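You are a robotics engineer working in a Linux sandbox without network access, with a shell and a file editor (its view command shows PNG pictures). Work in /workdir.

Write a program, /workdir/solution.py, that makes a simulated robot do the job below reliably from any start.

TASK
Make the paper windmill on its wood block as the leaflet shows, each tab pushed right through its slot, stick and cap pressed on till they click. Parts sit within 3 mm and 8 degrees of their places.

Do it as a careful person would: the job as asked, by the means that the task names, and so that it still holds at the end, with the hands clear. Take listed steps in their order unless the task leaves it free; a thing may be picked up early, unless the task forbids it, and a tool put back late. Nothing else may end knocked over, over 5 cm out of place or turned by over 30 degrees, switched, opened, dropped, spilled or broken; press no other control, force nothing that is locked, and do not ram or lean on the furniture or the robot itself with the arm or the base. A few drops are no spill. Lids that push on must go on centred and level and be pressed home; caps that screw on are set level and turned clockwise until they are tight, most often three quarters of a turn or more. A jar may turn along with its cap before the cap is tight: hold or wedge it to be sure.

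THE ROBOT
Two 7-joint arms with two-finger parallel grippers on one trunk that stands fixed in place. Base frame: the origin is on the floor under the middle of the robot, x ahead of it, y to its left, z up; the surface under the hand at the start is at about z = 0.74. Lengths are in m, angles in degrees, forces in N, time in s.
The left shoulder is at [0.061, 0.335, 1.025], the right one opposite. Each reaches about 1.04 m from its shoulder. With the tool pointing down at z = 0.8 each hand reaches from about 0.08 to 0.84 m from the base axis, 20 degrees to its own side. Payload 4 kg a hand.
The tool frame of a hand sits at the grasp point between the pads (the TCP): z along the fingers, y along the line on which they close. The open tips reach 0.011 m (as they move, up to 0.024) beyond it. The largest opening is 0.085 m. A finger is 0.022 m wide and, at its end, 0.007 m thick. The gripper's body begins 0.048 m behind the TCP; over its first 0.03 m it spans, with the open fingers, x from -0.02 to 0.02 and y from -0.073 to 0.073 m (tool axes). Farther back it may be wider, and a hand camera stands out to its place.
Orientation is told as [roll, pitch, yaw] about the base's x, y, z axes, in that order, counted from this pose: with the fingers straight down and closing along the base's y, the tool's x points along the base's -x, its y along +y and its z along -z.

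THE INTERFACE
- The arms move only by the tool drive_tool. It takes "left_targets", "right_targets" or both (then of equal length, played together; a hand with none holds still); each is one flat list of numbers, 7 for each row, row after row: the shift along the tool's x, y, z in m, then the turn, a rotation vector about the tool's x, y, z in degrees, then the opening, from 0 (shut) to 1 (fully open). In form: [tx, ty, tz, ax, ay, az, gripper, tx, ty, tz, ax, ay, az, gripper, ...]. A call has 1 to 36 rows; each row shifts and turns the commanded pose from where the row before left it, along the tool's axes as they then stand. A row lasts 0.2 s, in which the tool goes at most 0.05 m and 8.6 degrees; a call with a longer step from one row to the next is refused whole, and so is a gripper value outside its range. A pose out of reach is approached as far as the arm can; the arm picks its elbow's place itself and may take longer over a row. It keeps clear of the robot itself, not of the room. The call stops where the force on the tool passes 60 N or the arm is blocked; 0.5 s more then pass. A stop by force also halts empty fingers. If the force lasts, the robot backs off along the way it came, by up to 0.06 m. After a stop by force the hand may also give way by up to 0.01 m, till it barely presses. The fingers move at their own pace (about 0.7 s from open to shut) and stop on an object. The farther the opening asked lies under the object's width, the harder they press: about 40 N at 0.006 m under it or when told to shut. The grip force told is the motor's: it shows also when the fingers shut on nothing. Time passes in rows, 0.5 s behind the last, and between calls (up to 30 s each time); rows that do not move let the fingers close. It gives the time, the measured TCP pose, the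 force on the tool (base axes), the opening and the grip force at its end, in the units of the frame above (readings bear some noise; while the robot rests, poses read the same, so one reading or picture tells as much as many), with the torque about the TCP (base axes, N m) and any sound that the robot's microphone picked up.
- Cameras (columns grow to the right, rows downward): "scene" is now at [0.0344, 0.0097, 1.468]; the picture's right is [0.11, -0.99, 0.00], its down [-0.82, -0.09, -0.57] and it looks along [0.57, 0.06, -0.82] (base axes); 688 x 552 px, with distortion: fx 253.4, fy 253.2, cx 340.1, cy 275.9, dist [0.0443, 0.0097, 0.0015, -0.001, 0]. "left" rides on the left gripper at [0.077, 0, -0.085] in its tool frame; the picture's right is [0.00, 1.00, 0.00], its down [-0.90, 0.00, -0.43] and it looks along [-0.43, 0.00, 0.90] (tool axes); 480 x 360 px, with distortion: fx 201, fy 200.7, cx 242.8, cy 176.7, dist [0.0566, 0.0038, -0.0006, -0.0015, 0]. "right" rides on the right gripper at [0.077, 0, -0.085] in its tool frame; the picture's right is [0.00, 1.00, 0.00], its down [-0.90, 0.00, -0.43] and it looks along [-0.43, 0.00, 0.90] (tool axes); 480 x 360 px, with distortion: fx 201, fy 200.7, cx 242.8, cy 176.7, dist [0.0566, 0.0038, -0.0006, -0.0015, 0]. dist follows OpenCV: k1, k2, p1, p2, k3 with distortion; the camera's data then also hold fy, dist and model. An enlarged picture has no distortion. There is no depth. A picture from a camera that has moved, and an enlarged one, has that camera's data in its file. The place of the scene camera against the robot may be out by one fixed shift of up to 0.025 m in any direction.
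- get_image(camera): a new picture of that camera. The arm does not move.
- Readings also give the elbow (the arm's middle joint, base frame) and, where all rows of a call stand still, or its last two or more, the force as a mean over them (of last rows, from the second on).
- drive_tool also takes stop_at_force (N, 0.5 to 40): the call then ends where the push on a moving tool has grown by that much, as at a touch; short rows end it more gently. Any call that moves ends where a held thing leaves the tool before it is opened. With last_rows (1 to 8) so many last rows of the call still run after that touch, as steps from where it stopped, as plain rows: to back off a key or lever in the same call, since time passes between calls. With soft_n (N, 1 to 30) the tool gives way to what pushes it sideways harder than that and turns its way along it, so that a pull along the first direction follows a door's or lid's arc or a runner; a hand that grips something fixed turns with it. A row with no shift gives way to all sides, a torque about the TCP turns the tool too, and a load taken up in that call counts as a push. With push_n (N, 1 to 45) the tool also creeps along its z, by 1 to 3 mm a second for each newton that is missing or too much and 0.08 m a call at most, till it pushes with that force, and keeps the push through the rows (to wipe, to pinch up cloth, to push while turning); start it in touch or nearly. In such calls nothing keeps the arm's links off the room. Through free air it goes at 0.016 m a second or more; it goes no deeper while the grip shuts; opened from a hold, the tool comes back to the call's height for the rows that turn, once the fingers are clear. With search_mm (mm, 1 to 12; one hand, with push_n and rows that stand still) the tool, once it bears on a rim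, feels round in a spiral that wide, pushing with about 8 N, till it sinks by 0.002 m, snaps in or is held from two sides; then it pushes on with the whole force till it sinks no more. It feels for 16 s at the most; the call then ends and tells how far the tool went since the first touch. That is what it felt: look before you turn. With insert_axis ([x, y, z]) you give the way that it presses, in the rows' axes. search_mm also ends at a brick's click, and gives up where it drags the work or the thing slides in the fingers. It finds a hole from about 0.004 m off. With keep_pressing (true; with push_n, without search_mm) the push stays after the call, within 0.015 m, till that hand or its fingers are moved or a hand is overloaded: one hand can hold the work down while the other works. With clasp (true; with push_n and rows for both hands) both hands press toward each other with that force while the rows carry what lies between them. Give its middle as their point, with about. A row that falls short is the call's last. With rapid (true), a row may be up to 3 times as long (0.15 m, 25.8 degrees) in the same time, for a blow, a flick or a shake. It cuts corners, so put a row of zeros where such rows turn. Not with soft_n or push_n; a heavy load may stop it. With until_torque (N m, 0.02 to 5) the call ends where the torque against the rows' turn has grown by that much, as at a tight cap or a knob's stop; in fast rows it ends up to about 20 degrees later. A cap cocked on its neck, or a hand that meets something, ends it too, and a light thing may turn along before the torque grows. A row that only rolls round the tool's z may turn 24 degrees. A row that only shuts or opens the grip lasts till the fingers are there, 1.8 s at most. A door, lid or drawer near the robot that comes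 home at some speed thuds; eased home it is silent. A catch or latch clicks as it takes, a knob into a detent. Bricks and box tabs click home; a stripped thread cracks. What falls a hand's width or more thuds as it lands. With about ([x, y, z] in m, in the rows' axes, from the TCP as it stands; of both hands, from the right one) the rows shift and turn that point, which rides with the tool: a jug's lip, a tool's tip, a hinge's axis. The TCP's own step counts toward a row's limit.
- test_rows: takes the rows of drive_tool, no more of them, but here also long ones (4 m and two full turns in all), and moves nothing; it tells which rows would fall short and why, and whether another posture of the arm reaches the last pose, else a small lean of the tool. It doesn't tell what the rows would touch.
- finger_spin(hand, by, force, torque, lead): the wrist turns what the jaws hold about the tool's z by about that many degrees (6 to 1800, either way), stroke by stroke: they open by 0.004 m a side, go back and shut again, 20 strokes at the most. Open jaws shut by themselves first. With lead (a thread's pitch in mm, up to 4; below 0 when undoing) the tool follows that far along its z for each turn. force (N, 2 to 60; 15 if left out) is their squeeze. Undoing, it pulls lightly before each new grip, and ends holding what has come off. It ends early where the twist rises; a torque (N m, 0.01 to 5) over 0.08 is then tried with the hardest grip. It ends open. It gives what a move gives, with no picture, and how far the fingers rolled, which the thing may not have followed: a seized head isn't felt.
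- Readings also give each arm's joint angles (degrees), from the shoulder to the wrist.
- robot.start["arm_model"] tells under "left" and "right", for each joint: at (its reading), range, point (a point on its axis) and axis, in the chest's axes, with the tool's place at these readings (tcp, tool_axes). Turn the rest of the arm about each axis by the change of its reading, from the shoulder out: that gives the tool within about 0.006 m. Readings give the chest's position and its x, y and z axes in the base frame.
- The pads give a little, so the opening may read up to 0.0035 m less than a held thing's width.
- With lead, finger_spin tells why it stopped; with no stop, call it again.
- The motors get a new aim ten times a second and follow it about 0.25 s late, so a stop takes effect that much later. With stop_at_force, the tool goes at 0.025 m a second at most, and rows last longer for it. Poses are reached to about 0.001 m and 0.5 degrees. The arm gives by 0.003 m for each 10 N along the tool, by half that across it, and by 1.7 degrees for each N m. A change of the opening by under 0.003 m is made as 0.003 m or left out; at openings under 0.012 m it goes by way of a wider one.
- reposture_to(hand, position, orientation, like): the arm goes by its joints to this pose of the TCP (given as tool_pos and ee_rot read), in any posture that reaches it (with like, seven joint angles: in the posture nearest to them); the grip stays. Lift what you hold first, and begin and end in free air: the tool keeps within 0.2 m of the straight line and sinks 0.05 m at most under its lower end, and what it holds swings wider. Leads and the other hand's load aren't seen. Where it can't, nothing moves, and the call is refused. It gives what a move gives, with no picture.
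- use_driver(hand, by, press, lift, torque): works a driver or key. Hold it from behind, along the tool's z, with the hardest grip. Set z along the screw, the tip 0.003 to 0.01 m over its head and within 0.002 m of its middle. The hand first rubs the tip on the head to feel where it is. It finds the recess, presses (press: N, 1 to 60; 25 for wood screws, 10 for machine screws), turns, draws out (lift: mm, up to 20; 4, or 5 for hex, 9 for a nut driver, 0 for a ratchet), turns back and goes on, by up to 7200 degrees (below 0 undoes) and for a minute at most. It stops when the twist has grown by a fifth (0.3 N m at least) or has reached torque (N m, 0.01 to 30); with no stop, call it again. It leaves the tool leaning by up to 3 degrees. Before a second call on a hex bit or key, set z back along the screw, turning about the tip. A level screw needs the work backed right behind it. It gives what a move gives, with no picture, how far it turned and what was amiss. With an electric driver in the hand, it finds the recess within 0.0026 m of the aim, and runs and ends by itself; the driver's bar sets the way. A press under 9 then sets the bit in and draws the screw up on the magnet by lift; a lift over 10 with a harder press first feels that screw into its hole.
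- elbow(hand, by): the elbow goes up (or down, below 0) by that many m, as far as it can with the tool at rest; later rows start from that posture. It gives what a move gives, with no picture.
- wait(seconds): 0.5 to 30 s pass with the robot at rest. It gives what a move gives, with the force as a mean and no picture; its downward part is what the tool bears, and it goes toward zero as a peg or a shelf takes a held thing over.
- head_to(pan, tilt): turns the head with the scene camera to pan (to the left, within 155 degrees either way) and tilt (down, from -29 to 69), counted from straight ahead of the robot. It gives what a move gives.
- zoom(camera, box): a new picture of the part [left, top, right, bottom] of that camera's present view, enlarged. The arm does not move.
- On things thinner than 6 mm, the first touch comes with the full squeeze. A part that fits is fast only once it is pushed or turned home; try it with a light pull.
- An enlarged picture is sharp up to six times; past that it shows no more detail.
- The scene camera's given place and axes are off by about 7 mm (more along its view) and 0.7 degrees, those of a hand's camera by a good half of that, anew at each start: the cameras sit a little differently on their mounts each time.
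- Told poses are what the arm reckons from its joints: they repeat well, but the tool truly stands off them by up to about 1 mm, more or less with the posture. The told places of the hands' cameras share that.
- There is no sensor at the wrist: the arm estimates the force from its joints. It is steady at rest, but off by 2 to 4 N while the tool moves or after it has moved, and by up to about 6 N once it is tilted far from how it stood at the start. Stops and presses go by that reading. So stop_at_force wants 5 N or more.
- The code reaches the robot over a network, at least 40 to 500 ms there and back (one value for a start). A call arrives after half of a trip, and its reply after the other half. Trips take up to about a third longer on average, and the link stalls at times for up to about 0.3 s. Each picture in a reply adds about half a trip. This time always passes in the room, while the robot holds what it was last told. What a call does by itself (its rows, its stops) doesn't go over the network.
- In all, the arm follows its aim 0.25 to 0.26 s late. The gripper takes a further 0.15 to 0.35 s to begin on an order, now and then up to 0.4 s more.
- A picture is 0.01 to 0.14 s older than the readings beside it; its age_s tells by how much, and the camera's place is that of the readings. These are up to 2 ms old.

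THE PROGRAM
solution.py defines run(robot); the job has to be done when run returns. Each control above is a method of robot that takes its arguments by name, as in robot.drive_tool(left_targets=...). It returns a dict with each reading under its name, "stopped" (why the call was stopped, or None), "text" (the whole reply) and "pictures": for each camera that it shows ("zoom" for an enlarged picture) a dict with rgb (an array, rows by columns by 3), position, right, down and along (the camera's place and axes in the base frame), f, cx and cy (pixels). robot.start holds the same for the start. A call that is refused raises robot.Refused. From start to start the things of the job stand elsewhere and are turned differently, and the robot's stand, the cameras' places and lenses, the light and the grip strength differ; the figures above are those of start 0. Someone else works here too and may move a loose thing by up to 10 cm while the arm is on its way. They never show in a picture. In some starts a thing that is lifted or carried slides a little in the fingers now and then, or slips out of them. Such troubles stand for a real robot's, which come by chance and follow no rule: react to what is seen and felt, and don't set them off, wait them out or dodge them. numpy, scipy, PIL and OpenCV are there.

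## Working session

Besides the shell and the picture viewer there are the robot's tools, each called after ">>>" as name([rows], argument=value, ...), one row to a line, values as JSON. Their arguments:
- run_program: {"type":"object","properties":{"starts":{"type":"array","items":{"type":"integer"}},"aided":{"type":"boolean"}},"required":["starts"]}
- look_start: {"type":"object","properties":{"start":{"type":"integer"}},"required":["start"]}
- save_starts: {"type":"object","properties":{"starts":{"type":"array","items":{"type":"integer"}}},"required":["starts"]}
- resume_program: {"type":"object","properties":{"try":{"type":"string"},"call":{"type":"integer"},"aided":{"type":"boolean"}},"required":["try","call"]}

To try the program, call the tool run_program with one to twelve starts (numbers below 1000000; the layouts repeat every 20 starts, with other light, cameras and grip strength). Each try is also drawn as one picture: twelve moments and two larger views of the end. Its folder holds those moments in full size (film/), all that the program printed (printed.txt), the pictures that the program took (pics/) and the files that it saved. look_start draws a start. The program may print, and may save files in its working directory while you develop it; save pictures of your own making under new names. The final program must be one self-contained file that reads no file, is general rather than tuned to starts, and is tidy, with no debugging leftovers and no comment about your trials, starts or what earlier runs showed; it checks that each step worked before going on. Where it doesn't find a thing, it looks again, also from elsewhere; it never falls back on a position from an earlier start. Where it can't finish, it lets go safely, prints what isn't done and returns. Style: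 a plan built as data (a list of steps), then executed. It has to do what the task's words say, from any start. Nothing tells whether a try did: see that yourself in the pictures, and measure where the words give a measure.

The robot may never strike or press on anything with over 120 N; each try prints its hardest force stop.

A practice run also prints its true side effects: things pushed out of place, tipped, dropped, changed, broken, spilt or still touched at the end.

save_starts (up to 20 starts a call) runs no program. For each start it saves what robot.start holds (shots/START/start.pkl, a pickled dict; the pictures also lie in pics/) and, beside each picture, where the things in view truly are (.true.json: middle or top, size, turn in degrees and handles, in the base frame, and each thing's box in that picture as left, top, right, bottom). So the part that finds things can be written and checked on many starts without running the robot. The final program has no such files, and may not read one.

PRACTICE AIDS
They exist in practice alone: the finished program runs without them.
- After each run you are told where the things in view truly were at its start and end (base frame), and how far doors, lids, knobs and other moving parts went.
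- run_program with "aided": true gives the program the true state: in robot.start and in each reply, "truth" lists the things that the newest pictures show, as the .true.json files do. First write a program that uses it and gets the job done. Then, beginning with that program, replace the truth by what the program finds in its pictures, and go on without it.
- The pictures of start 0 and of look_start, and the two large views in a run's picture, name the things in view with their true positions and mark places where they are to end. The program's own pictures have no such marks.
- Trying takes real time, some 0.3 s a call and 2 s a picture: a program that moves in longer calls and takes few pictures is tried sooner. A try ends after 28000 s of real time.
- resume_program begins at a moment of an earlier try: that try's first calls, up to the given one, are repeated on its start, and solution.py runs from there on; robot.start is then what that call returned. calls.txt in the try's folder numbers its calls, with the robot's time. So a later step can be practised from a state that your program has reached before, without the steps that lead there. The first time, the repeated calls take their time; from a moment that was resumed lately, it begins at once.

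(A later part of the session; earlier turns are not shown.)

>>> run_program(starts=[60,61,62,63,66,69,70,76], aided=true)

```text
start 60: the program ran to its end; ended at 153 s after 81 calls; force stops 0; side effects: none; picture: runs/051_start60/film.png
truly, at the start (base frame, m): hub bead middle [0.427, 0.305, 0.757], turned -91.0 degrees; hub bead middle [0.496, 0.381, 0.757], turned -14.0 degrees; windmill card middle [0.525, 0.165, 0.776], turned -45.0 degrees; pinned stick middle [0.527, 0.33, 0.781], turned 0.0 degrees; pin cap middle [0.691, 0.388, 0.76], turned 146.0 degrees; windmill card fourth tip middle [0.471, 0.079, 0.776], turned to -0.0 degrees (shut 149.0, open 0.0); windmill card fourth vane middle [0.511, 0.093, 0.776], turned to -0.0 degrees (shut 80.0, open 0.0); windmill card second vane middle [0.539, 0.237, 0.776], turned to -0.0 degrees (shut 80.0, open 0.0); windmill card second tip middle [0.579, 0.251, 0.776], turned to -0.0 degrees (shut 149.0, open 0.0); windmill card third tip middle [0.439, 0.219, 0.776], turned to -0.0 degrees (shut 149.0, open 0.0); windmill card third vane middle [0.453, 0.179, 0.776], turned to -0.0 degrees (shut 80.0, open 0.0); paper windmill board middle [0.525, 0.045, 0.765], turned -90.0 degrees; windmill card first tip middle [0.611, 0.111, 0.776], turned to -0.0 degrees (shut 149.0, open 0.0); windmill card first vane middle [0.597, 0.151, 0.776], turned to -0.0 degrees (shut 80.0, open 0.0); bamboo handle middle [0.525, -0.248, 0.791], turned -90.0 degrees
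truly, at the end (base frame, m): hub bead middle [0.427, 0.305, 0.757], turned -91.0 degrees; hub bead middle [0.525, -0.075, 0.799], turned 115.0 degrees; windmill card middle [0.532, -0.027, 0.802], turned -49.0 degrees; pinned stick middle [0.525, -0.137, 0.81], turned -90.0 degrees; pin cap middle [0.691, 0.388, 0.76], turned 146.0 degrees; windmill card first tip middle [0.611, -0.086, 0.829], turned to -0.0 degrees (shut 149.0, open 0.0); windmill card fourth vane middle [0.509, -0.087, 0.838], turned to -0.2 degrees (shut 80.0, open 0.0); windmill card fourth tip middle [0.468, -0.094, 0.845], turned to -0.0 degrees (shut 149.0, open 0.0); bamboo handle middle [0.525, -0.248, 0.791], turned -90.0 degrees; windmill card first vane middle [0.601, -0.049, 0.809], turned to -0.2 degrees (shut 80.0, open 0.0); windmill card third vane middle [0.463, -0.006, 0.794], turned to -0.5 degrees (shut 80.0, open 0.0); windmill card second vane middle [0.555, 0.032, 0.766], turned to 1.0 degrees (shut 80.0, open 0.0); windmill card third tip middle [0.453, 0.031, 0.774], turned to -0.1 degrees (shut 149.0, open 0.0); paper windmill board middle [0.525, 0.045, 0.765], turned -90.0 degrees; windmill card second tip middle [0.596, 0.04, 0.759], turned to 0.9 degrees (shut 149.0, open 0.0); paper windmill leaflet middle [0.889, -0.054, 0.873], turned -104.0 degrees
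truly, parts that move: windmill card fourth tip turns from 149 (shut) to 0 (open) degrees: -0 at the start, -0 to -0 on the way, -0 at the end; windmill card fourth vane turns from 80 (shut) to 0 (open) degrees: -0 at the start, -0.2 to -0 on the way, -0.2 at the end; windmill card second vane turns from 80 (shut) to 0 (open) degrees: -0 at the start, -0 to 1 on the way, 1 at the end; windmill card second tip turns from 149 (shut) to 0 (open) degrees: -0 at the start, -0 to 0.9 on the way, 0.9 at the end; windmill card third tip turns from 149 (shut) to 0 (open) degrees: -0 at the start, -0.1 to -0 on the way, -0.1 at the end; windmill card third vane turns from 80 (shut) to 0 (open) degrees: -0 at the start, -0.5 to -0 on the way, -0.5 at the end; windmill card first tip turns from 149 (shut) to 0 (open) degrees: -0 at the start, -0 to -0 on the way, -0 at the end; windmill card first vane turns from 80 (shut) to 0 (open) degrees: -0 at the start, -0.2 to -0 on the way, -0.2 at the end
   call 56 stopped in row 6 (left hand): the force on the tool changed by as much as was asked; the c
DROP at [  50. -278.  121.]
Trying to put the card on the pin: the right hand was stopped on its way: stopped in row 9: the held thing left the tool.
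Trying to put the card on the pin: the first bead is not on the pin.
Trying to put the card on the pin: the first bead is not on the pin.
Trying to put the card on the pin: the first bead is not on the pin.
NOT DONE put the card on the pin

start 61: the program ran to its end; ended at 253 s after 139 calls; force stops 0; side effects: none; picture: runs/051_start61/film.png
truly, at the start (base frame, m): hub bead middle [0.514, 0.374, 0.746], turned -136.0 degrees; hub bead middle [0.455, 0.278, 0.757], turned -153.0 degrees; windmill card middle [0.475, 0.065, 0.776], turned -45.0 degrees; pinned stick middle [0.477, 0.23, 0.781], turned 0.0 degrees; pin cap middle [0.605, 0.303, 0.76], turned -122.0 degrees; windmill card fourth tip middle [0.421, -0.021, 0.776], turned to -0.0 degrees (shut 149.0, open 0.0); windmill card fourth vane middle [0.461, -0.007, 0.776], turned to -0.0 degrees (shut 80.0, open 0.0); windmill card third vane middle [0.403, 0.079, 0.776], turned to -0.0 degrees (shut 80.0, open 0.0); windmill card third tip middle [0.389, 0.119, 0.776], turned to -0.0 degrees (shut 149.0, open 0.0); paper windmill board middle [0.475, -0.055, 0.765], turned -90.0 degrees; windmill card first tip middle [0.561, 0.011, 0.776], turned to -0.0 degrees (shut 149.0, open 0.0); windmill card first vane middle [0.547, 0.051, 0.776], turned to -0.0 degrees (shut 80.0, open 0.0); windmill card second vane middle [0.489, 0.137, 0.776], turned to -0.0 degrees (shut 80.0, open 0.0); windmill card second tip middle [0.529, 0.151, 0.776], turned to -0.0 degrees (shut 149.0, open 0.0); bamboo handle middle [0.475, -0.348, 0.791], turned -90.0 degrees
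truly, at the end (base frame, m): hub bead middle [0.514, 0.374, 0.746], turned -136.0 degrees; hub bead middle [0.476, -0.175, 0.799], turned 49.0 degrees; windmill card middle [0.476, -0.175, 0.806], turned -53.0 degrees; pinned stick middle [0.475, -0.237, 0.809], turned -90.0 degrees; pin cap middle [0.605, 0.303, 0.76], turned -122.0 degrees; bamboo handle middle [0.475, -0.348, 0.791], turned -90.0 degrees; windmill card first tip middle [0.554, -0.241, 0.806], turned to -0.0 degrees (shut 149.0, open 0.0); windmill card fourth vane middle [0.451, -0.244, 0.806], turned to -0.2 degrees (shut 80.0, open 0.0); windmill card first vane middle [0.545, -0.199, 0.806], turned to -0.5 degrees (shut 80.0, open 0.0); windmill card fourth tip middle [0.41, -0.253, 0.806], turned to -0.0 degrees (shut 149.0, open 0.0); windmill card second vane middle [0.5, -0.106, 0.806], turned to 1.1 degrees (shut 80.0, open 0.0); windmill card third vane middle [0.406, -0.151, 0.806], turned to -0.2 degrees (shut 80.0, open 0.0); windmill card third tip middle [0.398, -0.11, 0.806], turned to -0.1 degrees (shut 149.0, open 0.0); windmill card second tip middle [0.541, -0.097, 0.807], turned to -0.0 degrees (shut 149.0, open 0.0); paper windmill board middle [0.475, -0.055, 0.765], turned -90.0 degrees; paper windmill leaflet middle [0.853, -0.154, 0.873], turned -79.0 degrees
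truly, parts that move: windmill card fourth tip turns from 149 (shut) to 0 (open) degrees: -0 at the start, -0 to -0 on the way, -0 at the end; windmill card fourth vane turns from 80 (shut) to 0 (open) degrees: -0 at the start, -0.3 to -0 on the way, -0.2 at the end; windmill card third vane turns from 80 (shut) to 0 (open) degrees: -0 at the start, -0.5 to -0 on the way, -0.2 at the end; windmill card third tip turns from 149 (shut) to 0 (open) degrees: -0 at the start, -0.1 to -0 on the way, -0.1 at the end; windmill card first tip turns from 149 (shut) to 0 (open) degrees: -0 at the start, -0 to -0 on the way, -0 at the end; windmill card first vane turns from 80 (shut) to 0 (open) degrees: -0 at the start, -0.5 to -0 on the way, -0.5 at the end; windmill card second vane turns from 80 (shut) to 0 (open) degrees: -0 at the start, -0.3 to 1.4 on the way, 1.1 at the end; windmill card second tip turns from 149 (shut) to 0 (open) degrees: -0 at the start, -0 to -0 on the way, -0 at the end
DROP at [  59. -153.  121.]
Trying to put the card on the pin: the right hand was stopped on its way: stopped in row 4: the held thing left the tool.
   call 89 stopped in row 13 (left hand): the force on the tool changed by as much as was asked; the 
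   call 97 stopped in row 12 (left hand): the force on the tool changed by as much as was asked; the 
   call 105 stopped in row 12 (left hand): the force on the tool changed by as much as was asked; the 
   call 113 stopped in row 12 (left hand): the force on the tool changed by as much as was asked; the 
Trying to put the card on the pin: the card could not be brought back onto its pad.
FINISHED

start 62: the program ran to its end; ended at 284 s after 146 calls; force stops 0; side effects: none; picture: runs/051_start62/film.png
truly, at the start (base frame, m): hub bead middle [0.635, 0.386, 0.757], turned 134.0 degrees; hub bead middle [0.579, 0.26, 0.757], turned 127.0 degrees; windmill card middle [0.475, 0.115, 0.776], turned -45.0 degrees; pinned stick middle [0.477, 0.28, 0.781], turned 0.0 degrees; pin cap middle [0.56, 0.339, 0.76], turned 87.0 degrees; windmill card fourth tip middle [0.421, 0.029, 0.776], turned to -0.0 degrees (shut 149.0, open 0.0); windmill card second tip middle [0.529, 0.202, 0.776], turned to -0.0 degrees (shut 149.0, open 0.0); windmill card fourth vane middle [0.461, 0.043, 0.776], turned to -0.0 degrees (shut 80.0, open 0.0); windmill card second vane middle [0.489, 0.187, 0.776], turned to -0.0 degrees (shut 80.0, open 0.0); paper windmill board middle [0.475, -0.005, 0.765], turned -90.0 degrees; windmill card third vane middle [0.403, 0.129, 0.776], turned to -0.0 degrees (shut 80.0, open 0.0); windmill card third tip middle [0.389, 0.169, 0.776], turned to -0.0 degrees (shut 149.0, open 0.0); windmill card first tip middle [0.561, 0.061, 0.776], turned to -0.0 degrees (shut 149.0, open 0.0); windmill card first vane middle [0.547, 0.101, 0.776], turned to -0.0 degrees (shut 80.0, open 0.0); bamboo handle middle [0.475, -0.298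, 0.791], turned -90.0 degrees
truly, at the end (base frame, m): hub bead middle [0.608, 0.308, 0.757], turned 134.0 degrees; hub bead middle [0.475, -0.125, 0.799], turned 173.0 degrees; windmill card middle [0.476, -0.125, 0.806], turned -54.0 degrees; pinned stick middle [0.475, -0.187, 0.809], turned -90.0 degrees; pin cap middle [0.56, 0.339, 0.76], turned 87.0 degrees; bamboo handle middle [0.476, -0.298, 0.791], turned -90.0 degrees; windmill card first tip middle [0.553, -0.192, 0.806], turned to -0.1 degrees (shut 149.0, open 0.0); windmill card fourth vane middle [0.451, -0.194, 0.806], turned to -0.3 degrees (shut 80.0, open 0.0); windmill card second vane middle [0.5, -0.056, 0.806], turned to -0.1 degrees (shut 80.0, open 0.0); windmill card third vane middle [0.407, -0.1, 0.806], turned to -0.3 degrees (shut 80.0, open 0.0); windmill card fourth tip middle [0.409, -0.202, 0.806], turned to -0.0 degrees (shut 149.0, open 0.0); windmill card first vane middle [0.544, -0.15, 0.806], turned to -0.4 degrees (shut 80.0, open 0.0); windmill card third tip middle [0.398, -0.059, 0.806], turned to -0.0 degrees (shut 149.0, open 0.0); windmill card second tip middle [0.542, -0.048, 0.806], turned to -0.0 degrees (shut 149.0, open 0.0); paper windmill board middle [0.475, -0.005, 0.765], turned -90.0 degrees; paper windmill leaflet middle [0.853, -0.068, 0.873], turned -88.0 degrees
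truly, parts that move: windmill card fourth tip turns from 149 (shut) to 0 (open) degrees: -0 at the start, -0 to -0 on the way, -0 at the end; windmill card second tip turns from 149 (shut) to 0 (open) degrees: -0 at the start, -0 to -0 on the way, -0 at the end; windmill card fourth vane turns from 80 (shut) to 0 (open) degrees: -0 at the start, -0.3 to -0 on the way, -0.3 at the end; windmill card second vane turns from 80 (shut) to 0 (open) degrees: -0 at the start, -0.2 to -0 on the way, -0.1 at the end; windmill card third vane turns from 80 (shut) to 0 (open) degrees: -0 at the start, -0.3 to -0 on the way, -0.3 at the end; windmill card third tip turns from 149 (shut) to 0 (open) degrees: -0 at the start, -0 to -0 on the way, -0 at the end; windmill card first tip turns from 149 (shut) to 0 (open) degrees: -0 at the start, -0.1 to -0 on the way, -0.1 at the end; windmill card first vane turns from 80 (shut) to 0 (open) degrees: -0 at the start, -0.5 to -0 on the way, -0.4 at the end
Trying to put the first bead on the pin: the bead was not found.
DROP at [  60. -129.  121.]
Trying to put the card on the pin: the right hand was stopped on its way: stopped in row 3: the held thing left the tool.
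   call 96 stopped in row 12 (left hand): the force on the tool changed by as much as was asked; the 
   call 104 stopped in row 12 (left hand): the force on the tool changed by as much as was asked; the 
   call 112 stopped in row 12 (left hand): the force on the tool changed by as much as was asked; the 
   call 120 stopped in row 11 (left hand): the force on the tool changed by as much as was asked; the 
Trying to put the card on the pin: the card could not be brought back onto its pad.
FINISHED

start 63: the program ran to its end; ended at 342 s after 192 calls; force stops 0; side effects: none; picture: runs/051_start63/film.png
truly, at the start (base frame, m): hub bead middle [0.641, 0.412, 0.757], turned 18.0 degrees; hub bead middle [0.532, 0.241, 0.757], turned -145.0 degrees; windmill card middle [0.525, 0.115, 0.776], turned -45.0 degrees; pinned stick middle [0.527, 0.28, 0.781], turned 0.0 degrees; pin cap middle [0.644, 0.316, 0.76], turned 110.0 degrees; windmill card fourth tip middle [0.471, 0.029, 0.776], turned to -0.0 degrees (shut 149.0, open 0.0); windmill card fourth vane middle [0.511, 0.043, 0.776], turned to -0.0 degrees (shut 80.0, open 0.0); paper windmill board middle [0.525, -0.005, 0.765], turned -90.0 degrees; bamboo handle middle [0.525, -0.298, 0.791], turned -90.0 degrees; windmill card third vane middle [0.453, 0.129, 0.776], turned to -0.0 degrees (shut 80.0, open 0.0); windmill card first tip middle [0.611, 0.061, 0.776], turned to -0.0 degrees (shut 149.0, open 0.0); windmill card first vane middle [0.597, 0.101, 0.776], turned to -0.0 degrees (shut 80.0, open 0.0); windmill card third tip middle [0.439, 0.169, 0.776], turned to -0.0 degrees (shut 149.0, open 0.0); windmill card second vane middle [0.539, 0.187, 0.776], turned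 to -0.0 degrees (shut 80.0, open 0.0); windmill card second tip middle [0.579, 0.201, 0.776], turned to -0.0 degrees (shut 149.0, open 0.0)
truly, at the end (base frame, m): hub bead middle [0.525, -0.125, 0.8], turned -74.0 degrees; hub bead middle [0.531, 0.242, 0.757], turned -145.0 degrees; windmill card middle [0.541, 0.101, 0.776], turned 12.0 degrees; pinned stick middle [0.525, -0.186, 0.81], turned -90.0 degrees; pin cap middle [0.643, 0.317, 0.76], turned 110.0 degrees; windmill card second tip middle [0.499, 0.186, 0.803], turned to -1.1 degrees (shut 149.0, open 0.0); windmill card second vane middle [0.489, 0.15, 0.784], turned to 29.7 degrees (shut 80.0, open 0.0); windmill card first vane middle [0.592, 0.153, 0.776], turned to 0.2 degrees (shut 80.0, open 0.0); windmill card third vane middle [0.49, 0.048, 0.776], turned to 0.3 degrees (shut 80.0, open 0.0); windmill card fourth vane middle [0.593, 0.05, 0.776], turned to -0.1 degrees (shut 80.0, open 0.0); windmill card third tip middle [0.448, 0.058, 0.776], turned to -0.1 degrees (shut 149.0, open 0.0); windmill card first tip middle [0.633, 0.143, 0.776], turned to 0.0 degrees (shut 149.0, open 0.0); windmill card fourth tip middle [0.583, 0.008, 0.776], turned to 0.8 degrees (shut 149.0, open 0.0); paper windmill board middle [0.524, -0.004, 0.765], turned -90.0 degrees; bamboo handle middle [0.525, -0.297, 0.791], turned -90.0 degrees; paper windmill leaflet middle [0.885, -0.107, 0.873], turned -78.0 degrees
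truly, parts that move: windmill card fourth tip turns from 149 (shut) to 0 (open) degrees: -0 at the start, -0 to 0.9 on the way, 0.8 at the end; windmill card fourth vane turns from 80 (shut) to 0 (open) degrees: -0 at the start, -0.1 to 2.8 on the way, -0.1 at the end; windmill card third vane turns from 80 (shut) to 0 (open) degrees: -0 at the start, -0.6 to 0.3 on the way, 0.3 at the end; windmill card first tip turns from 149 (shut) to 0 (open) degrees: -0 at the start, -0 to -0 on the way, 0 at the end; windmill card first vane turns from 80 (shut) to 0 (open) degrees: -0 at the start, -0.1 to 0.2 on the way, 0.2 at the end; windmill card third tip turns from 149 (shut) to 0 (open) degrees: -0 at the start, -0.1 to -0 on the way, -0.1 at the end; windmill card second vane turns from 80 (shut) to 0 (open) degrees: -0 at the start, -0.1 to 78.4 on the way, 29.7 at the end; windmill card second tip turns from 149 (shut) to 0 (open) degrees: -0 at the start, -1.3 to 0.5 on the way, -1.1 at the end
DROP at [  56. -217.  121.]
Trying to put the card on the pin: the right hand was stopped on its way: stopped in row 7: the held thing left the tool.
   call 95 stopped in row 11 (left hand): the force on the tool changed by as much as was asked; the 
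   call 103 stopped in row 14 (left hand): the force on the tool changed by as much as was asked; the 
   call 111 stopped in row 13 (left hand): the force on the tool changed by as much as was asked; the 
   call 119 stopped in row 13 (left hand): the force on the tool changed by as much as was asked; the 
Trying to put the card on the pin: the card could not be brought back onto its pad.
   call 130 stopped in row 12 (left hand): the force on the tool changed by as much as was asked; the 
   call 138 stopped in row 13 (left hand): the force on the tool changed by as much as was asked; the 
   call 146 stopped in row 13 (left hand): the force on the tool changed by as much as was asked; the 
   call 154 stopped in row 13 (left hand): the force on the tool changed by as much as was asked; the 
Trying to put the card on the pin: the card could not be brought back onto its pad.
   call 165 stopped in row 13 (left hand): the force on the tool changed by as much as was asked; the 
   call 173 stopped in row 13 (left hand): the force on the tool changed by as much as was asked; the 
   call 181 stopped in row 13 (left hand): the force on the tool changed by as much as was asked; the 
   call 189 stopped in row 13 (left hand): the force on the tool changed by as much as was asked; the 
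Trying to put the card on the pin: the card could not be brought back onto its pad.
NOT DONE put the card on the pin

start 66: the program ran to its end; ended at 388 s after 191 calls; force stops 0; side effects: none; picture: runs/051_start66/film.png
truly, at the start (base frame, m): hub bead middle [0.5, 0.129, 0.757], turned -145.0 degrees; hub bead middle [0.546, 0.309, 0.757], turned 146.0 degrees; windmill card middle [0.525, 0.015, 0.776], turned -45.0 degrees; pinned stick middle [0.527, 0.18, 0.781], turned 0.0 degrees; pin cap middle [0.624, 0.265, 0.76], turned 149.0 degrees; windmill card fourth tip middle [0.471, -0.071, 0.776], turned to -0.0 degrees (shut 149.0, open 0.0); windmill card fourth vane middle [0.511, -0.057, 0.776], turned to -0.0 degrees (shut 80.0, open 0.0); windmill card third vane middle [0.453, 0.029, 0.776], turned to -0.0 degrees (shut 80.0, open 0.0); windmill card third tip middle [0.439, 0.069, 0.776], turned to -0.0 degrees (shut 149.0, open 0.0); paper windmill board middle [0.525, -0.105, 0.765], turned -90.0 degrees; windmill card second vane middle [0.539, 0.087, 0.776], turned to -0.0 degrees (shut 80.0, open 0.0); windmill card second tip middle [0.579, 0.102, 0.776], turned to -0.0 degrees (shut 149.0, open 0.0); windmill card first tip middle [0.611, -0.039, 0.776], turned to -0.0 degrees (shut 149.0, open 0.0); windmill card first vane middle [0.597, 0.001, 0.776], turned to -0.0 degrees (shut 80.0, open 0.0)
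truly, at the end (base frame, m): hub bead middle [0.499, 0.129, 0.757], turned -145.0 degrees; hub bead middle [0.525, -0.225, 0.8], turned 4.0 degrees; windmill card middle [0.541, 0.003, 0.776], turned 26.0 degrees; pinned stick middle [0.525, -0.287, 0.81], turned -90.0 degrees; pin cap middle [0.622, 0.266, 0.76], turned 149.0 degrees; windmill card second tip middle [0.481, 0.075, 0.805], turned to -1.0 degrees (shut 149.0, open 0.0); windmill card second vane middle [0.479, 0.038, 0.785], turned to 32.8 degrees (shut 80.0, open 0.0); windmill card first vane middle [0.578, 0.066, 0.776], turned to 0.4 degrees (shut 80.0, open 0.0); windmill card third vane middle [0.504, -0.06, 0.776], turned to -0.0 degrees (shut 80.0, open 0.0); windmill card fourth vane middle [0.604, -0.034, 0.776], turned to -0.1 degrees (shut 80.0, open 0.0); windmill card third tip middle [0.461, -0.06, 0.776], turned to -0.1 degrees (shut 149.0, open 0.0); windmill card first tip middle [0.621, 0.067, 0.776], turned to -0.1 degrees (shut 149.0, open 0.0); windmill card fourth tip middle [0.605, -0.076, 0.776], turned to 0.1 degrees (shut 149.0, open 0.0); paper windmill board middle [0.524, -0.105, 0.765], turned -90.0 degrees; bamboo handle middle [0.525, -0.398, 0.791], turned -90.0 degrees; paper windmill leaflet middle [0.885, -0.114, 0.873], turned -82.0 degrees
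truly, parts that move: windmill card fourth tip turns from 149 (shut) to 0 (open) degrees: -0 at the start, -0 to 0.1 on the way, 0.1 at the end; windmill card fourth vane turns from 80 (shut) to 0 (open) degrees: -0 at the start, -0.2 to 0.5 on the way, -0.1 at the end; windmill card third vane turns from 80 (shut) to 0 (open) degrees: -0 at the start, -0.6 to -0 on the way, -0 at the end; windmill card third tip turns from 149 (shut) to 0 (open) degrees: -0 at the start, -0.1 to -0 on the way, -0.1 at the end; windmill card second vane turns from 80 (shut) to 0 (open) degrees: -0 at the start, -0.2 to 84.1 on the way, 32.8 at the end; windmill card second tip turns from 149 (shut) to 0 (open) degrees: -0 at the start, -4.4 to -0 on the way, -1 at the end; windmill card first tip turns from 149 (shut) to 0 (open) degrees: -0 at the start, -0.1 to -0 on the way, -0.1 at the end; windmill card first vane turns from 80 (shut) to 0 (open) degrees: -0 at the start, -0.5 to 0.5 on the way, 0.4 at the end
DROP at [  57. -178.  121.]
Trying to put the card on the pin: the right hand was stopped on its way: stopped in row 5: the held thing left the tool.
   call 94 stopped in row 14 (left hand): the force on the tool changed by as much as was asked; the 
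   call 102 stopped in row 13 (left hand): the force on the tool changed by as much as was asked; the 
   call 110 stopped in row 13 (left hand): the force on the tool changed by as much as was asked; the 
   call 118 stopped in row 13 (left hand): the force on the tool changed by as much as was asked; the 
Trying to put the card on the pin: the card could not be brought back onto its pad.
   call 129 stopped in row 13 (left hand): the force on the tool changed by as much as was asked; the 
   call 137 stopped in row 13 (left hand): the force on the tool changed by as much as was asked; the 
   call 145 stopped in row 13 (left hand): the force on the tool changed by as much as was asked; the 
   call 153 stopped in row 12 (left hand): the force on the tool changed by as much as was asked; the 
Trying to put the card on the pin: the card could not be brought back onto its pad.
   call 164 stopped in row 13 (left hand): the force on the tool changed by as much as was asked; the 
   call 172 stopped in row 13 (left hand): the force on the tool changed by as much as was asked; the 
   call 180 stopped in row 13 (left hand): the force on the tool changed by as much as was asked; the 
   call 188 stopped in row 13 (left hand): the force on the tool changed by as much as was asked; the 
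Trying to put the card on the pin: the card could not be brought back onto its pad.
NOT DONE put the card on the pin

start 69: the program ran to its end; ended at 163 s after 84 calls; force stops 0; side effects: none; picture: runs/051_start69/film.png
truly, at the start (base frame, m): hub bead middle [0.388, 0.231, 0.757], turned 89.0 degrees; hub bead middle [0.608, 0.297, 0.757], turned -152.0 degrees; windmill card middle [0.475, 0.015, 0.776], turned -45.0 degrees; pinned stick middle [0.477, 0.18, 0.781], turned 0.0 degrees; pin cap middle [0.615, 0.222, 0.76], turned 46.0 degrees; windmill card fourth tip middle [0.421, -0.071, 0.776], turned to -0.0 degrees (shut 149.0, open 0.0); windmill card fourth vane middle [0.461, -0.057, 0.776], turned to -0.0 degrees (shut 80.0, open 0.0); paper windmill board middle [0.475, -0.105, 0.765], turned -90.0 degrees; windmill card first tip middle [0.561, -0.039, 0.776], turned to -0.0 degrees (shut 149.0, open 0.0); windmill card third vane middle [0.403, 0.029, 0.776], turned to -0.0 degrees (shut 80.0, open 0.0); windmill card first vane middle [0.547, 0.001, 0.776], turned to -0.0 degrees (shut 80.0, open 0.0); windmill card third tip middle [0.389, 0.069, 0.776], turned to -0.0 degrees (shut 149.0, open 0.0); windmill card second vane middle [0.489, 0.087, 0.776], turned to -0.0 degrees (shut 80.0, open 0.0); windmill card second tip middle [0.529, 0.101, 0.776], turned to -0.0 degrees (shut 149.0, open 0.0); bamboo handle middle [0.475, -0.398, 0.791], turned -90.0 degrees
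truly, at the end (base frame, m): hub bead middle [0.388, 0.231, 0.757], turned 89.0 degrees; hub bead middle [0.475, -0.225, 0.799], turned 78.0 degrees; windmill card middle [0.48, -0.174, 0.801], turned -48.0 degrees; pinned stick middle [0.475, -0.287, 0.81], turned -90.0 degrees; pin cap middle [0.615, 0.222, 0.76], turned 46.0 degrees; windmill card first tip middle [0.56, -0.231, 0.828], turned to 0.0 degrees (shut 149.0, open 0.0); windmill card fourth vane middle [0.458, -0.235, 0.836], turned to -0.2 degrees (shut 80.0, open 0.0); windmill card fourth tip middle [0.417, -0.243, 0.842], turned to -0.0 degrees (shut 149.0, open 0.0); bamboo handle middle [0.475, -0.398, 0.791], turned -90.0 degrees; windmill card first vane middle [0.55, -0.195, 0.808], turned to -0.2 degrees (shut 80.0, open 0.0); windmill card third vane middle [0.41, -0.154, 0.793], turned to -0.5 degrees (shut 80.0, open 0.0); windmill card second vane middle [0.502, -0.114, 0.766], turned to -0.1 degrees (shut 80.0, open 0.0); windmill card third tip middle [0.4, -0.118, 0.773], turned to -0.1 degrees (shut 149.0, open 0.0); paper windmill board middle [0.475, -0.105, 0.765], turned -90.0 degrees; windmill card second tip middle [0.543, -0.106, 0.759], turned to 0.0 degrees (shut 149.0, open 0.0); paper windmill leaflet middle [0.828, -0.212, 0.873], turned -108.0 degrees
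truly, parts that move: windmill card fourth tip turns from 149 (shut) to 0 (open) degrees: -0 at the start, -0 to -0 on the way, -0 at the end; windmill card fourth vane turns from 80 (shut) to 0 (open) degrees: -0 at the start, -0.2 to -0 on the way, -0.2 at the end; windmill card first tip turns from 149 (shut) to 0 (open) degrees: -0 at the start, -0 to -0 on the way, 0 at the end; windmill card third vane turns from 80 (shut) to 0 (open) degrees: -0 at the start, -0.5 to -0 on the way, -0.5 at the end; windmill card first vane turns from 80 (shut) to 0 (open) degrees: -0 at the start, -0.2 to -0 on the way, -0.2 at the end; windmill card third tip turns from 149 (shut) to 0 (open) degrees: -0 at the start, -0.1 to -0 on the way, -0.1 at the end; windmill card second vane turns from 80 (shut) to 0 (open) degrees: -0 at the start, -0.1 to -0 on the way, -0.1 at the end; windmill card second tip turns from 149 (shut) to 0 (open) degrees: -0 at the start, -0 to -0 on the way, 0 at the end
DROP at [  50. -278.  122.]
Trying to put the card on the pin: the right hand was stopped on its way: stopped in row 9: the held thing left the tool.
Trying to put the card on the pin: the first bead is not on the pin.
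Trying to put the card on the pin: the first bead is not on the pin.
Trying to put the card on the pin: the first bead is not on the pin.
NOT DONE put the card on the pin

start 70: the program ran to its end; ended at 160 s after 90 calls; force stops 0; side effects: none; picture: runs/051_start70/film.png
truly, at the start (base frame, m): hub bead middle [0.468, 0.257, 0.757], turned -121.0 degrees; hub bead middle [0.547, 0.285, 0.757], turned -8.0 degrees; windmill card middle [0.425, 0.015, 0.776], turned -45.0 degrees; pinned stick middle [0.427, 0.18, 0.781], turned 0.0 degrees; pin cap middle [0.559, 0.233, 0.76], turned 105.0 degrees; windmill card fourth vane middle [0.411, -0.057, 0.776], turned to -0.0 degrees (shut 80.0, open 0.0); windmill card fourth tip middle [0.371, -0.071, 0.776], turned to -0.0 degrees (shut 149.0, open 0.0); windmill card first tip middle [0.511, -0.039, 0.776], turned to -0.0 degrees (shut 149.0, open 0.0); paper windmill board middle [0.425, -0.105, 0.765], turned -90.0 degrees; windmill card first vane middle [0.497, 0.001, 0.776], turned to -0.0 degrees (shut 80.0, open 0.0); windmill card third vane middle [0.353, 0.029, 0.776], turned to -0.0 degrees (shut 80.0, open 0.0); windmill card second vane middle [0.439, 0.087, 0.776], turned to -0.0 degrees (shut 80.0, open 0.0); windmill card third tip middle [0.339, 0.069, 0.776], turned to -0.0 degrees (shut 149.0, open 0.0); windmill card second tip middle [0.479, 0.101, 0.776], turned to -0.0 degrees (shut 149.0, open 0.0); bamboo handle middle [0.425, -0.398, 0.791], turned -90.0 degrees; paper windmill leaflet middle [0.807, -0.18, 0.873], turned -80.0 degrees
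truly, at the end (base frame, m): hub bead middle [0.468, 0.257, 0.757], turned -121.0 degrees; hub bead middle [0.424, -0.225, 0.799], turned -147.0 degrees; windmill card middle [0.433, -0.149, 0.804], turned -48.0 degrees; pinned stick middle [0.425, -0.287, 0.81], turned -90.0 degrees; pin cap middle [0.559, 0.233, 0.76], turned 105.0 degrees; windmill card fourth vane middle [0.417, -0.216, 0.828], turned to 0.0 degrees (shut 80.0, open 0.0); windmill card fourth tip middle [0.378, -0.226, 0.842], turned to -0.0 degrees (shut 149.0, open 0.0); windmill card first tip middle [0.515, -0.21, 0.8], turned to 0.0 degrees (shut 149.0, open 0.0); bamboo handle middle [0.425, -0.398, 0.791], turned -90.0 degrees; windmill card first vane middle [0.502, -0.17, 0.791], turned to -0.1 degrees (shut 80.0, open 0.0); windmill card third vane middle [0.364, -0.128, 0.816], turned to -0.4 degrees (shut 80.0, open 0.0); windmill card third tip middle [0.351, -0.089, 0.808], turned to -0.1 degrees (shut 149.0, open 0.0); windmill card second vane middle [0.449, -0.082, 0.779], turned to -0.1 degrees (shut 80.0, open 0.0); paper windmill board middle [0.425, -0.105, 0.765], turned -90.0 degrees; windmill card second tip middle [0.488, -0.072, 0.766], turned to -0.0 degrees (shut 149.0, open 0.0); paper windmill leaflet middle [0.807, -0.18, 0.873], turned -80.0 degrees
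truly, parts that move: windmill card fourth vane turns from 80 (shut) to 0 (open) degrees: -0 at the start, -0 to -0 on the way, 0 at the end; windmill card fourth tip turns from 149 (shut) to 0 (open) degrees: -0 at the start, -0 to -0 on the way, -0 at the end; windmill card first tip turns from 149 (shut) to 0 (open) degrees: -0 at the start, -0 to -0 on the way, 0 at the end; windmill card first vane turns from 80 (shut) to 0 (open) degrees: -0 at the start, -0.1 to -0 on the way, -0.1 at the end; windmill card third vane turns from 80 (shut) to 0 (open) degrees: -0 at the start, -0.4 to -0 on the way, -0.4 at the end; windmill card second vane turns from 80 (shut) to 0 (open) degrees: -0 at the start, -0.1 to -0 on the way, -0.1 at the end; windmill card third tip turns from 149 (shut) to 0 (open) degrees: -0 at the start, -0.1 to -0 on the way, -0.1 at the end; windmill card second tip turns from 149 (shut) to 0 (open) degrees: -0 at the start, -0 to -0 on the way, -0 at the end
DROP at [  50. -253.  121.]
Trying to put the card on the pin: the right hand was stopped on its way: stopped in row 8: the held thing left the tool.
Trying to put the card on the pin: the first bead is not on the pin.
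Trying to put the card on the pin: the first bead is not on the pin.
Trying to put the card on the pin: the first bead is not on the pin.
NOT DONE put the card on the pin

start 76: the program ran to its end; ended at 347 s after 189 calls; force stops 0; side effects: none; picture: runs/051_start76/film.png
truly, at the start (base frame, m): hub bead middle [0.632, 0.124, 0.757], turned -21.0 degrees; hub bead middle [0.39, 0.177, 0.757], turned 87.0 degrees; windmill card middle [0.525, -0.035, 0.776], turned -45.0 degrees; pinned stick middle [0.527, 0.13, 0.781], turned 0.0 degrees; pin cap middle [0.659, 0.19, 0.76], turned 156.0 degrees; windmill card fourth tip middle [0.471, -0.121, 0.776], turned to -0.0 degrees (shut 149.0, open 0.0); windmill card fourth vane middle [0.511, -0.107, 0.776], turned to -0.0 degrees (shut 80.0, open 0.0); windmill card third vane middle [0.453, -0.021, 0.776], turned to -0.0 degrees (shut 80.0, open 0.0); windmill card third tip middle [0.439, 0.019, 0.776], turned to -0.0 degrees (shut 149.0, open 0.0); paper windmill board middle [0.525, -0.155, 0.765], turned -90.0 degrees; windmill card first vane middle [0.597, -0.049, 0.776], turned to -0.0 degrees (shut 80.0, open 0.0); windmill card first tip middle [0.611, -0.089, 0.776], turned to -0.0 degrees (shut 149.0, open 0.0); windmill card second vane middle [0.539, 0.037, 0.776], turned to -0.0 degrees (shut 80.0, open 0.0); windmill card second tip middle [0.579, 0.051, 0.776], turned to -0.0 degrees (shut 149.0, open 0.0); bamboo handle middle [0.525, -0.448, 0.791], turned -90.0 degrees
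truly, at the end (base frame, m): hub bead middle [0.526, -0.274, 0.8], turned -88.0 degrees; hub bead middle [0.39, 0.178, 0.757], turned 87.0 degrees; windmill card middle [0.482, -0.05, 0.777], turned -78.0 degrees; pinned stick middle [0.525, -0.336, 0.81], turned -90.0 degrees; pin cap middle [0.659, 0.191, 0.76], turned 156.0 degrees; windmill card second tip middle [0.566, -0.011, 0.815], turned to -1.3 degrees (shut 149.0, open 0.0); windmill card second vane middle [0.531, 0.001, 0.794], turned to 28.6 degrees (shut 80.0, open 0.0); windmill card first vane middle [0.535, -0.101, 0.777], turned to 0.0 degrees (shut 80.0, open 0.0); windmill card third vane middle [0.43, 0.002, 0.777], turned to 0.5 degrees (shut 80.0, open 0.0); windmill card first tip middle [0.525, -0.142, 0.773], turned to -0.0 degrees (shut 149.0, open 0.0); windmill card third tip middle [0.44, 0.043, 0.782], turned to -0.1 degrees (shut 149.0, open 0.0); windmill card fourth vane middle [0.432, -0.101, 0.768], turned to 0.0 degrees (shut 80.0, open 0.0); windmill card fourth tip middle [0.39, -0.092, 0.765], turned to 0.4 degrees (shut 149.0, open 0.0); paper windmill board middle [0.525, -0.154, 0.765], turned -90.0 degrees; bamboo handle middle [0.525, -0.447, 0.791], turned -90.0 degrees; paper windmill leaflet middle [0.862, -0.224, 0.873], turned -75.0 degrees
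truly, parts that move: windmill card fourth tip turns from 149 (shut) to 0 (open) degrees: -0 at the start, -0 to 0.5 on the way, 0.4 at the end; windmill card fourth vane turns from 80 (shut) to 0 (open) degrees: -0 at the start, -0 to 0.4 on the way, 0 at the end; windmill card third vane turns from 80 (shut) to 0 (open) degrees: -0 at the start, -0.5 to 0.8 on the way, 0.5 at the end; windmill card third tip turns from 149 (shut) to 0 (open) degrees: -0 at the start, -0.1 to -0 on the way, -0.1 at the end; windmill card first vane turns from 80 (shut) to 0 (open) degrees: -0 at the start, -0.5 to 0.1 on the way, 0 at the end; windmill card first tip turns from 149 (shut) to 0 (open) degrees: -0 at the start, -0 to -0 on the way, -0 at the end; windmill card second vane turns from 80 (shut) to 0 (open) degrees: -0 at the start, -0.2 to 70.5 on the way, 28.6 at the end; windmill card second tip turns from 149 (shut) to 0 (open) degrees: -0 at the start, -4.3 to -0 on the way, -1.3 at the end
DROP at [  57. -179.  121.]
Trying to put the card on the pin: the right hand was stopped on its way: stopped in row 5: the held thing left the tool.
   call 92 stopped in row 13 (left hand): the force on the tool changed by as much as was asked; the 
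   call 100 stopped in row 13 (left hand): the force on the tool changed by as much as was asked; the 
   call 108 stopped in row 13 (left hand): the force on the tool changed by as much as was asked; the 
   call 116 stopped in row 13 (left hand): the force on the tool changed by as much as was asked; the 
Trying to put the card on the pin: the card could not be brought back onto its pad.
   call 127 stopped in row 13 (left hand): the force on the tool changed by as much as was asked; the 
   call 135 stopped in row 13 (left hand): the force on the tool changed by as much as was asked; the 
   call 143 stopped in row 13 (left hand): the force on the tool changed by as much as was asked; the 
   call 151 stopped in row 13 (left hand): the force on the tool changed by as much as was asked; the 
Trying to put the card on the pin: the card could not be brought back onto its pad.
   call 162 stopped in row 13 (left hand): the force on the tool changed by as much as was asked; the 
   call 170 stopped in row 13 (left hand): the force on the tool changed by as much as was asked; the 
   call 178 stopped in row 12 (left hand): the force on the tool changed by as much as was asked; the 
   call 186 stopped in row 12 (left hand): the force on the tool changed by as much as was asked; the 
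Trying to put the card on the pin: the card could not be brought back onto its pad.
NOT DONE put the card on the pin
```

```bash
cd /workdir; for d in runs/051_*; do echo == $d; sed -n '/saved s7/,$p' $d/notes.txt | grep -v 'card in hand\|on pin\|pinch' | sed "s/'name': 'windmill card', //; s/'size': [^]]*], //" | cut -c1-190 | head -16; done
```

```text
== runs/051_start60
#62 == saved s7 t 116.9
#66 card [0.84 0.01 0.01] -45.98
#75 DROP at [  50. -278.  121.]
#75 Trying to put the card on the pin: the right hand was stopped on its way: stopped in row 9: the held thing left the tool.
#79 Trying to put the card on the pin: the first bead is not on the pin.
#80 Trying to put the card on the pin: the first bead is not on the pin.
#81 Trying to put the card on the pin: the first bead is not on the pin.
#81 NOT DONE put the card on the pin
== runs/051_start61
#65 == saved s7 t 115.2
#69 card [0.04 0.39 0.03] -45.17
#78 DROP at [  59. -153.  121.]
#78 Trying to put the card on the pin: the right hand was stopped on its way: stopped in row 4: the held thing left the tool.
#87 astray [  6.12 -64.1   -5.  ] 49.86 {'centre': [0.481, 0.001, 0.776], 'yaw': -40.0, 'tilt': 8, 'foot_top_z': [0.755, 0.798]}
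#89    call 89 stopped in row 13 (left hand): the force on the tool changed by as much as was asked; the 
#89 touch [  6.04 -64.17   1.73]
#90 dragged [ 0.79 -4.9   6.73] [-0.3 -3.9  8.2]
#95 astray [  4.54 -48.39  -5.  ] 49.79 {'centre': [0.479, 0.016, 0.778], 'yaw': -39.0, 'tilt': 8, 'foot_top_z': [0.756, 0.799]}
#97    call 97 stopped in row 12 (left hand): the force on the tool changed by as much as was asked; the 
#97 touch [  4.64 -48.1    3.43]
#98 dragged [ 2.24 -4.92  6.73] [ 0.6 -4.5  9.1]
#103 astray [  3.38 -37.72  -5.  ] 49.52 {'centre': [0.478, 0.026, 0.779], 'yaw': -40.0, 'tilt': 8, 'foot_top_z': [0.757, 0.8]}
#105    call 105 stopped in row 12 (left hand): the force on the tool changed by as much as was asked; the 
#105 touch [  4.41 -38.23   4.43]
#106 dragged [ 2.48 -4.33  6.63] [-0.6 -3.8  7. ]
== runs/051_start62
#72 == saved s7 t 137.0
#76 card [ 0.2  -0.03 -0.1 ] -45.38
#85 DROP at [  60. -129.  121.]
#85 Trying to put the card on the pin: the right hand was stopped on its way: stopped in row 3: the held thing left the tool.
#94 astray [ 11.21 -47.41  -5.  ] 53.13 {'centre': [0.485, 0.067, 0.777], 'yaw': -36.0, 'tilt': 8, 'foot_top_z': [0.755, 0.8]}
#96    call 96 stopped in row 12 (left hand): the force on the tool changed by as much as was asked; the 
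#96 touch [ 11.39 -47.36   2.01]
#97 dragged [ 2.37 -4.21  6.31] [-0.4 -2.7  9.3]
#102 astray [  8.75 -35.34  -5.  ] 52.79 {'centre': [0.483, 0.079, 0.779], 'yaw': -36.0, 'tilt': 8, 'foot_top_z': [0.756, 0.801]}
#104    call 104 stopped in row 12 (left hand): the force on the tool changed by as much as was asked; the 
#104 touch [  8.63 -35.08   3.51]
#105 dragged [ 2.92 -4.34  6.21] [ 1.6 -3.6  9.3]
#110 astray [  7.12 -26.33  -5.  ] 52.81 {'centre': [0.481, 0.087, 0.78], 'yaw': -36.0, 'tilt': 8, 'foot_top_z': [0.757, 0.802]}
#112    call 112 stopped in row 12 (left hand): the force on the tool changed by as much as was asked; the 
#112 touch [  8.09 -26.11   4.41]
#113 dragged [ 1.72 -3.13  6.31] [ 0.9 -3.9  8. ]
== runs/051_start63
#71 == saved s7 t 120.1
#75 card [ 0.22 -0.03 -0.12] -44.52
#84 DROP at [  56. -217.  121.]
#84 Trying to put the card on the pin: the right hand was stopped on its way: stopped in row 7: the held thing left the tool.
#93 astray [   6.81 -134.28   -5.  ] 46.12 {'centre': [0.532, -0.016, 0.785], 'yaw': -43.0, 'tilt': 5, 'foot_top_z': [0.765, 0.804]}
#95    call 95 stopped in row 11 (left hand): the force on the tool changed by as much as was asked; the 
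#95 touch [   8.32 -134.28    9.56]
#96 dragged [  1.71 -12.41   0.46] [  1.8 -13.9   6.8]
#101 astray [   2.6  -101.26   -5.  ] 50.48 {'centre': [0.528, 0.014, 0.77], 'yaw': -40.0, 'tilt': 11, 'foot_top_z': [0.733, 0.808]}
#103    call 103 stopped in row 14 (left hand): the force on the tool changed by as much as was asked; the 
#103 touch [   3.87 -101.53   -3.04]
#104 dragged [  1.85 -13.83   0.77] [ -0.4 -16.3   3.5]
#109 astray [ 40.38 -38.82  -5.  ] 6.96 {'centre': [0.565, 0.076, 0.775], 'yaw': 8.0, 'tilt': 12, 'foot_top_z': [0.733, 0.816]}
#111    call 111 stopped in row 13 (left hand): the force on the tool changed by as much as was asked; the 
#111 touch [ 40.24 -38.74   0.86]
#112 dragged [ 5.17 -5.24  6.26] [ 5.5 -6.   9.8]
== runs/051_start66
#68 == saved s7 t 134.8
#72 card [-0.39  0.07 -0.36] -44.57
#82 DROP at [  57. -178.  121.]
#82 Trying to put the card on the pin: the right hand was stopped on its way: stopped in row 5: the held thing left the tool.
#92 astray [  5.05 -92.66  -5.  ] 47.1 {'centre': [0.531, -0.077, 0.772], 'yaw': -43.0, 'tilt': 11, 'foot_top_z': [0.732, 0.812]}
#94    call 94 stopped in row 14 (left hand): the force on the tool changed by as much as was asked; the 
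#94 touch [  5.81 -92.49  -2.84]
#95 dragged [ -2.13 -14.93  -0.23] [ -1.  -15.2   4.9]
#100 astray [ 25.07 -56.53  -5.  ] 73.76 {'centre': [0.551, -0.041, 0.775], 'yaw': -16.0, 'tilt': 11, 'foot_top_z': [0.739, 0.811]}
#102    call 102 stopped in row 13 (left hand): the force on the tool changed by as much as was asked; the 
#102 touch [ 25.92 -56.56  -0.84]
#103 dragged [  4.66 -13.06  -0.73] [  5.1 -12.3   4.8]
#108 astray [ 35.22 -36.68  -5.  ] 12.26 {'centre': [0.56, -0.022, 0.776], 'yaw': 13.0, 'tilt': 12, 'foot_top_z': [0.736, 0.816]}
#110    call 110 stopped in row 13 (left hand): the force on the tool changed by as much as was asked; the 
#110 touch [ 36.39 -37.36   0.66]
#111 dragged [ 5.32 -5.67  4.77] [ 3.7 -3.4 11.3]
== runs/051_start69
#63 == saved s7 t 122.2
#67 card [ 0.06 -0.29  0.23] -44.76
#78 DROP at [  50. -278.  122.]
#78 Trying to put the card on the pin: the right hand was stopped on its way: stopped in row 9: the held thing left the tool.
#82 Trying to put the card on the pin: the first bead is not on the pin.
#83 Trying to put the card on the pin: the first bead is not on the pin.
#84 Trying to put the card on the pin: the first bead is not on the pin.
#84 NOT DONE put the card on the pin
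== runs/051_start70
#69 == saved s7 t 123.2
#73 card [ 0.02  0.07 -0.13] -45.22
#84 DROP at [  50. -253.  121.]
#84 Trying to put the card on the pin: the right hand was stopped on its way: stopped in row 8: the held thing left the tool.
#88 Trying to put the card on the pin: the first bead is not on the pin.
#89 Trying to put the card on the pin: the first bead is not on the pin.
#90 Trying to put the card on the pin: the first bead is not on the pin.
#90 NOT DONE put the card on the pin
== runs/051_start76
#68 == saved s7 t 116.2
#72 card [ 0.1   0.19 -0.1 ] -45.27
#81 DROP at [  57. -179.  121.]
#81 Trying to put the card on the pin: the right hand was stopped on its way: stopped in row 5: the held thing left the tool.
#90 astray [  4.04 -81.77  -5.  ] 41.54 {'centre': [0.528, -0.117, 0.774], 'yaw': -48.0, 'tilt': 13, 'foot_top_z': [0.729, 0.819]}
#92    call 92 stopped in row 13 (left hand): the force on the tool changed by as much as was asked; the 
#92 touch [  5.4  -82.    -1.05]
#93 dragged [ -2.79 -14.91  -0.43] [ -2.  -15.2   5.8]
#98 astray [ -2.93 -61.89  -5.  ] 43.78 {'centre': [0.521, -0.097, 0.776], 'yaw': -46.0, 'tilt': 7, 'foot_top_z': [0.758, 0.795]}
#100    call 100 stopped in row 13 (left hand): the force on the tool changed by as much as was asked; the 
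#100 touch [ -2.55 -61.98   0.65]
#101 dragged [ -2.19 -14.44  -0.64] [ -2.6 -15.6   5.9]
#106 astray [ -6.82 -50.42  -5.  ] 53.53 {'centre': [0.518, -0.086, 0.777], 'yaw': -36.0, 'tilt': 7, 'foot_top_z': [0.756, 0.797]}
#108    call 108 stopped in row 13 (left hand): the force on the tool changed by as much as was asked; the 
#108 touch [ -7.39 -50.17   1.25]
#109 dragged [ -3.17 -13.34  -0.64] [ -2.  -15.3   6.2]
```

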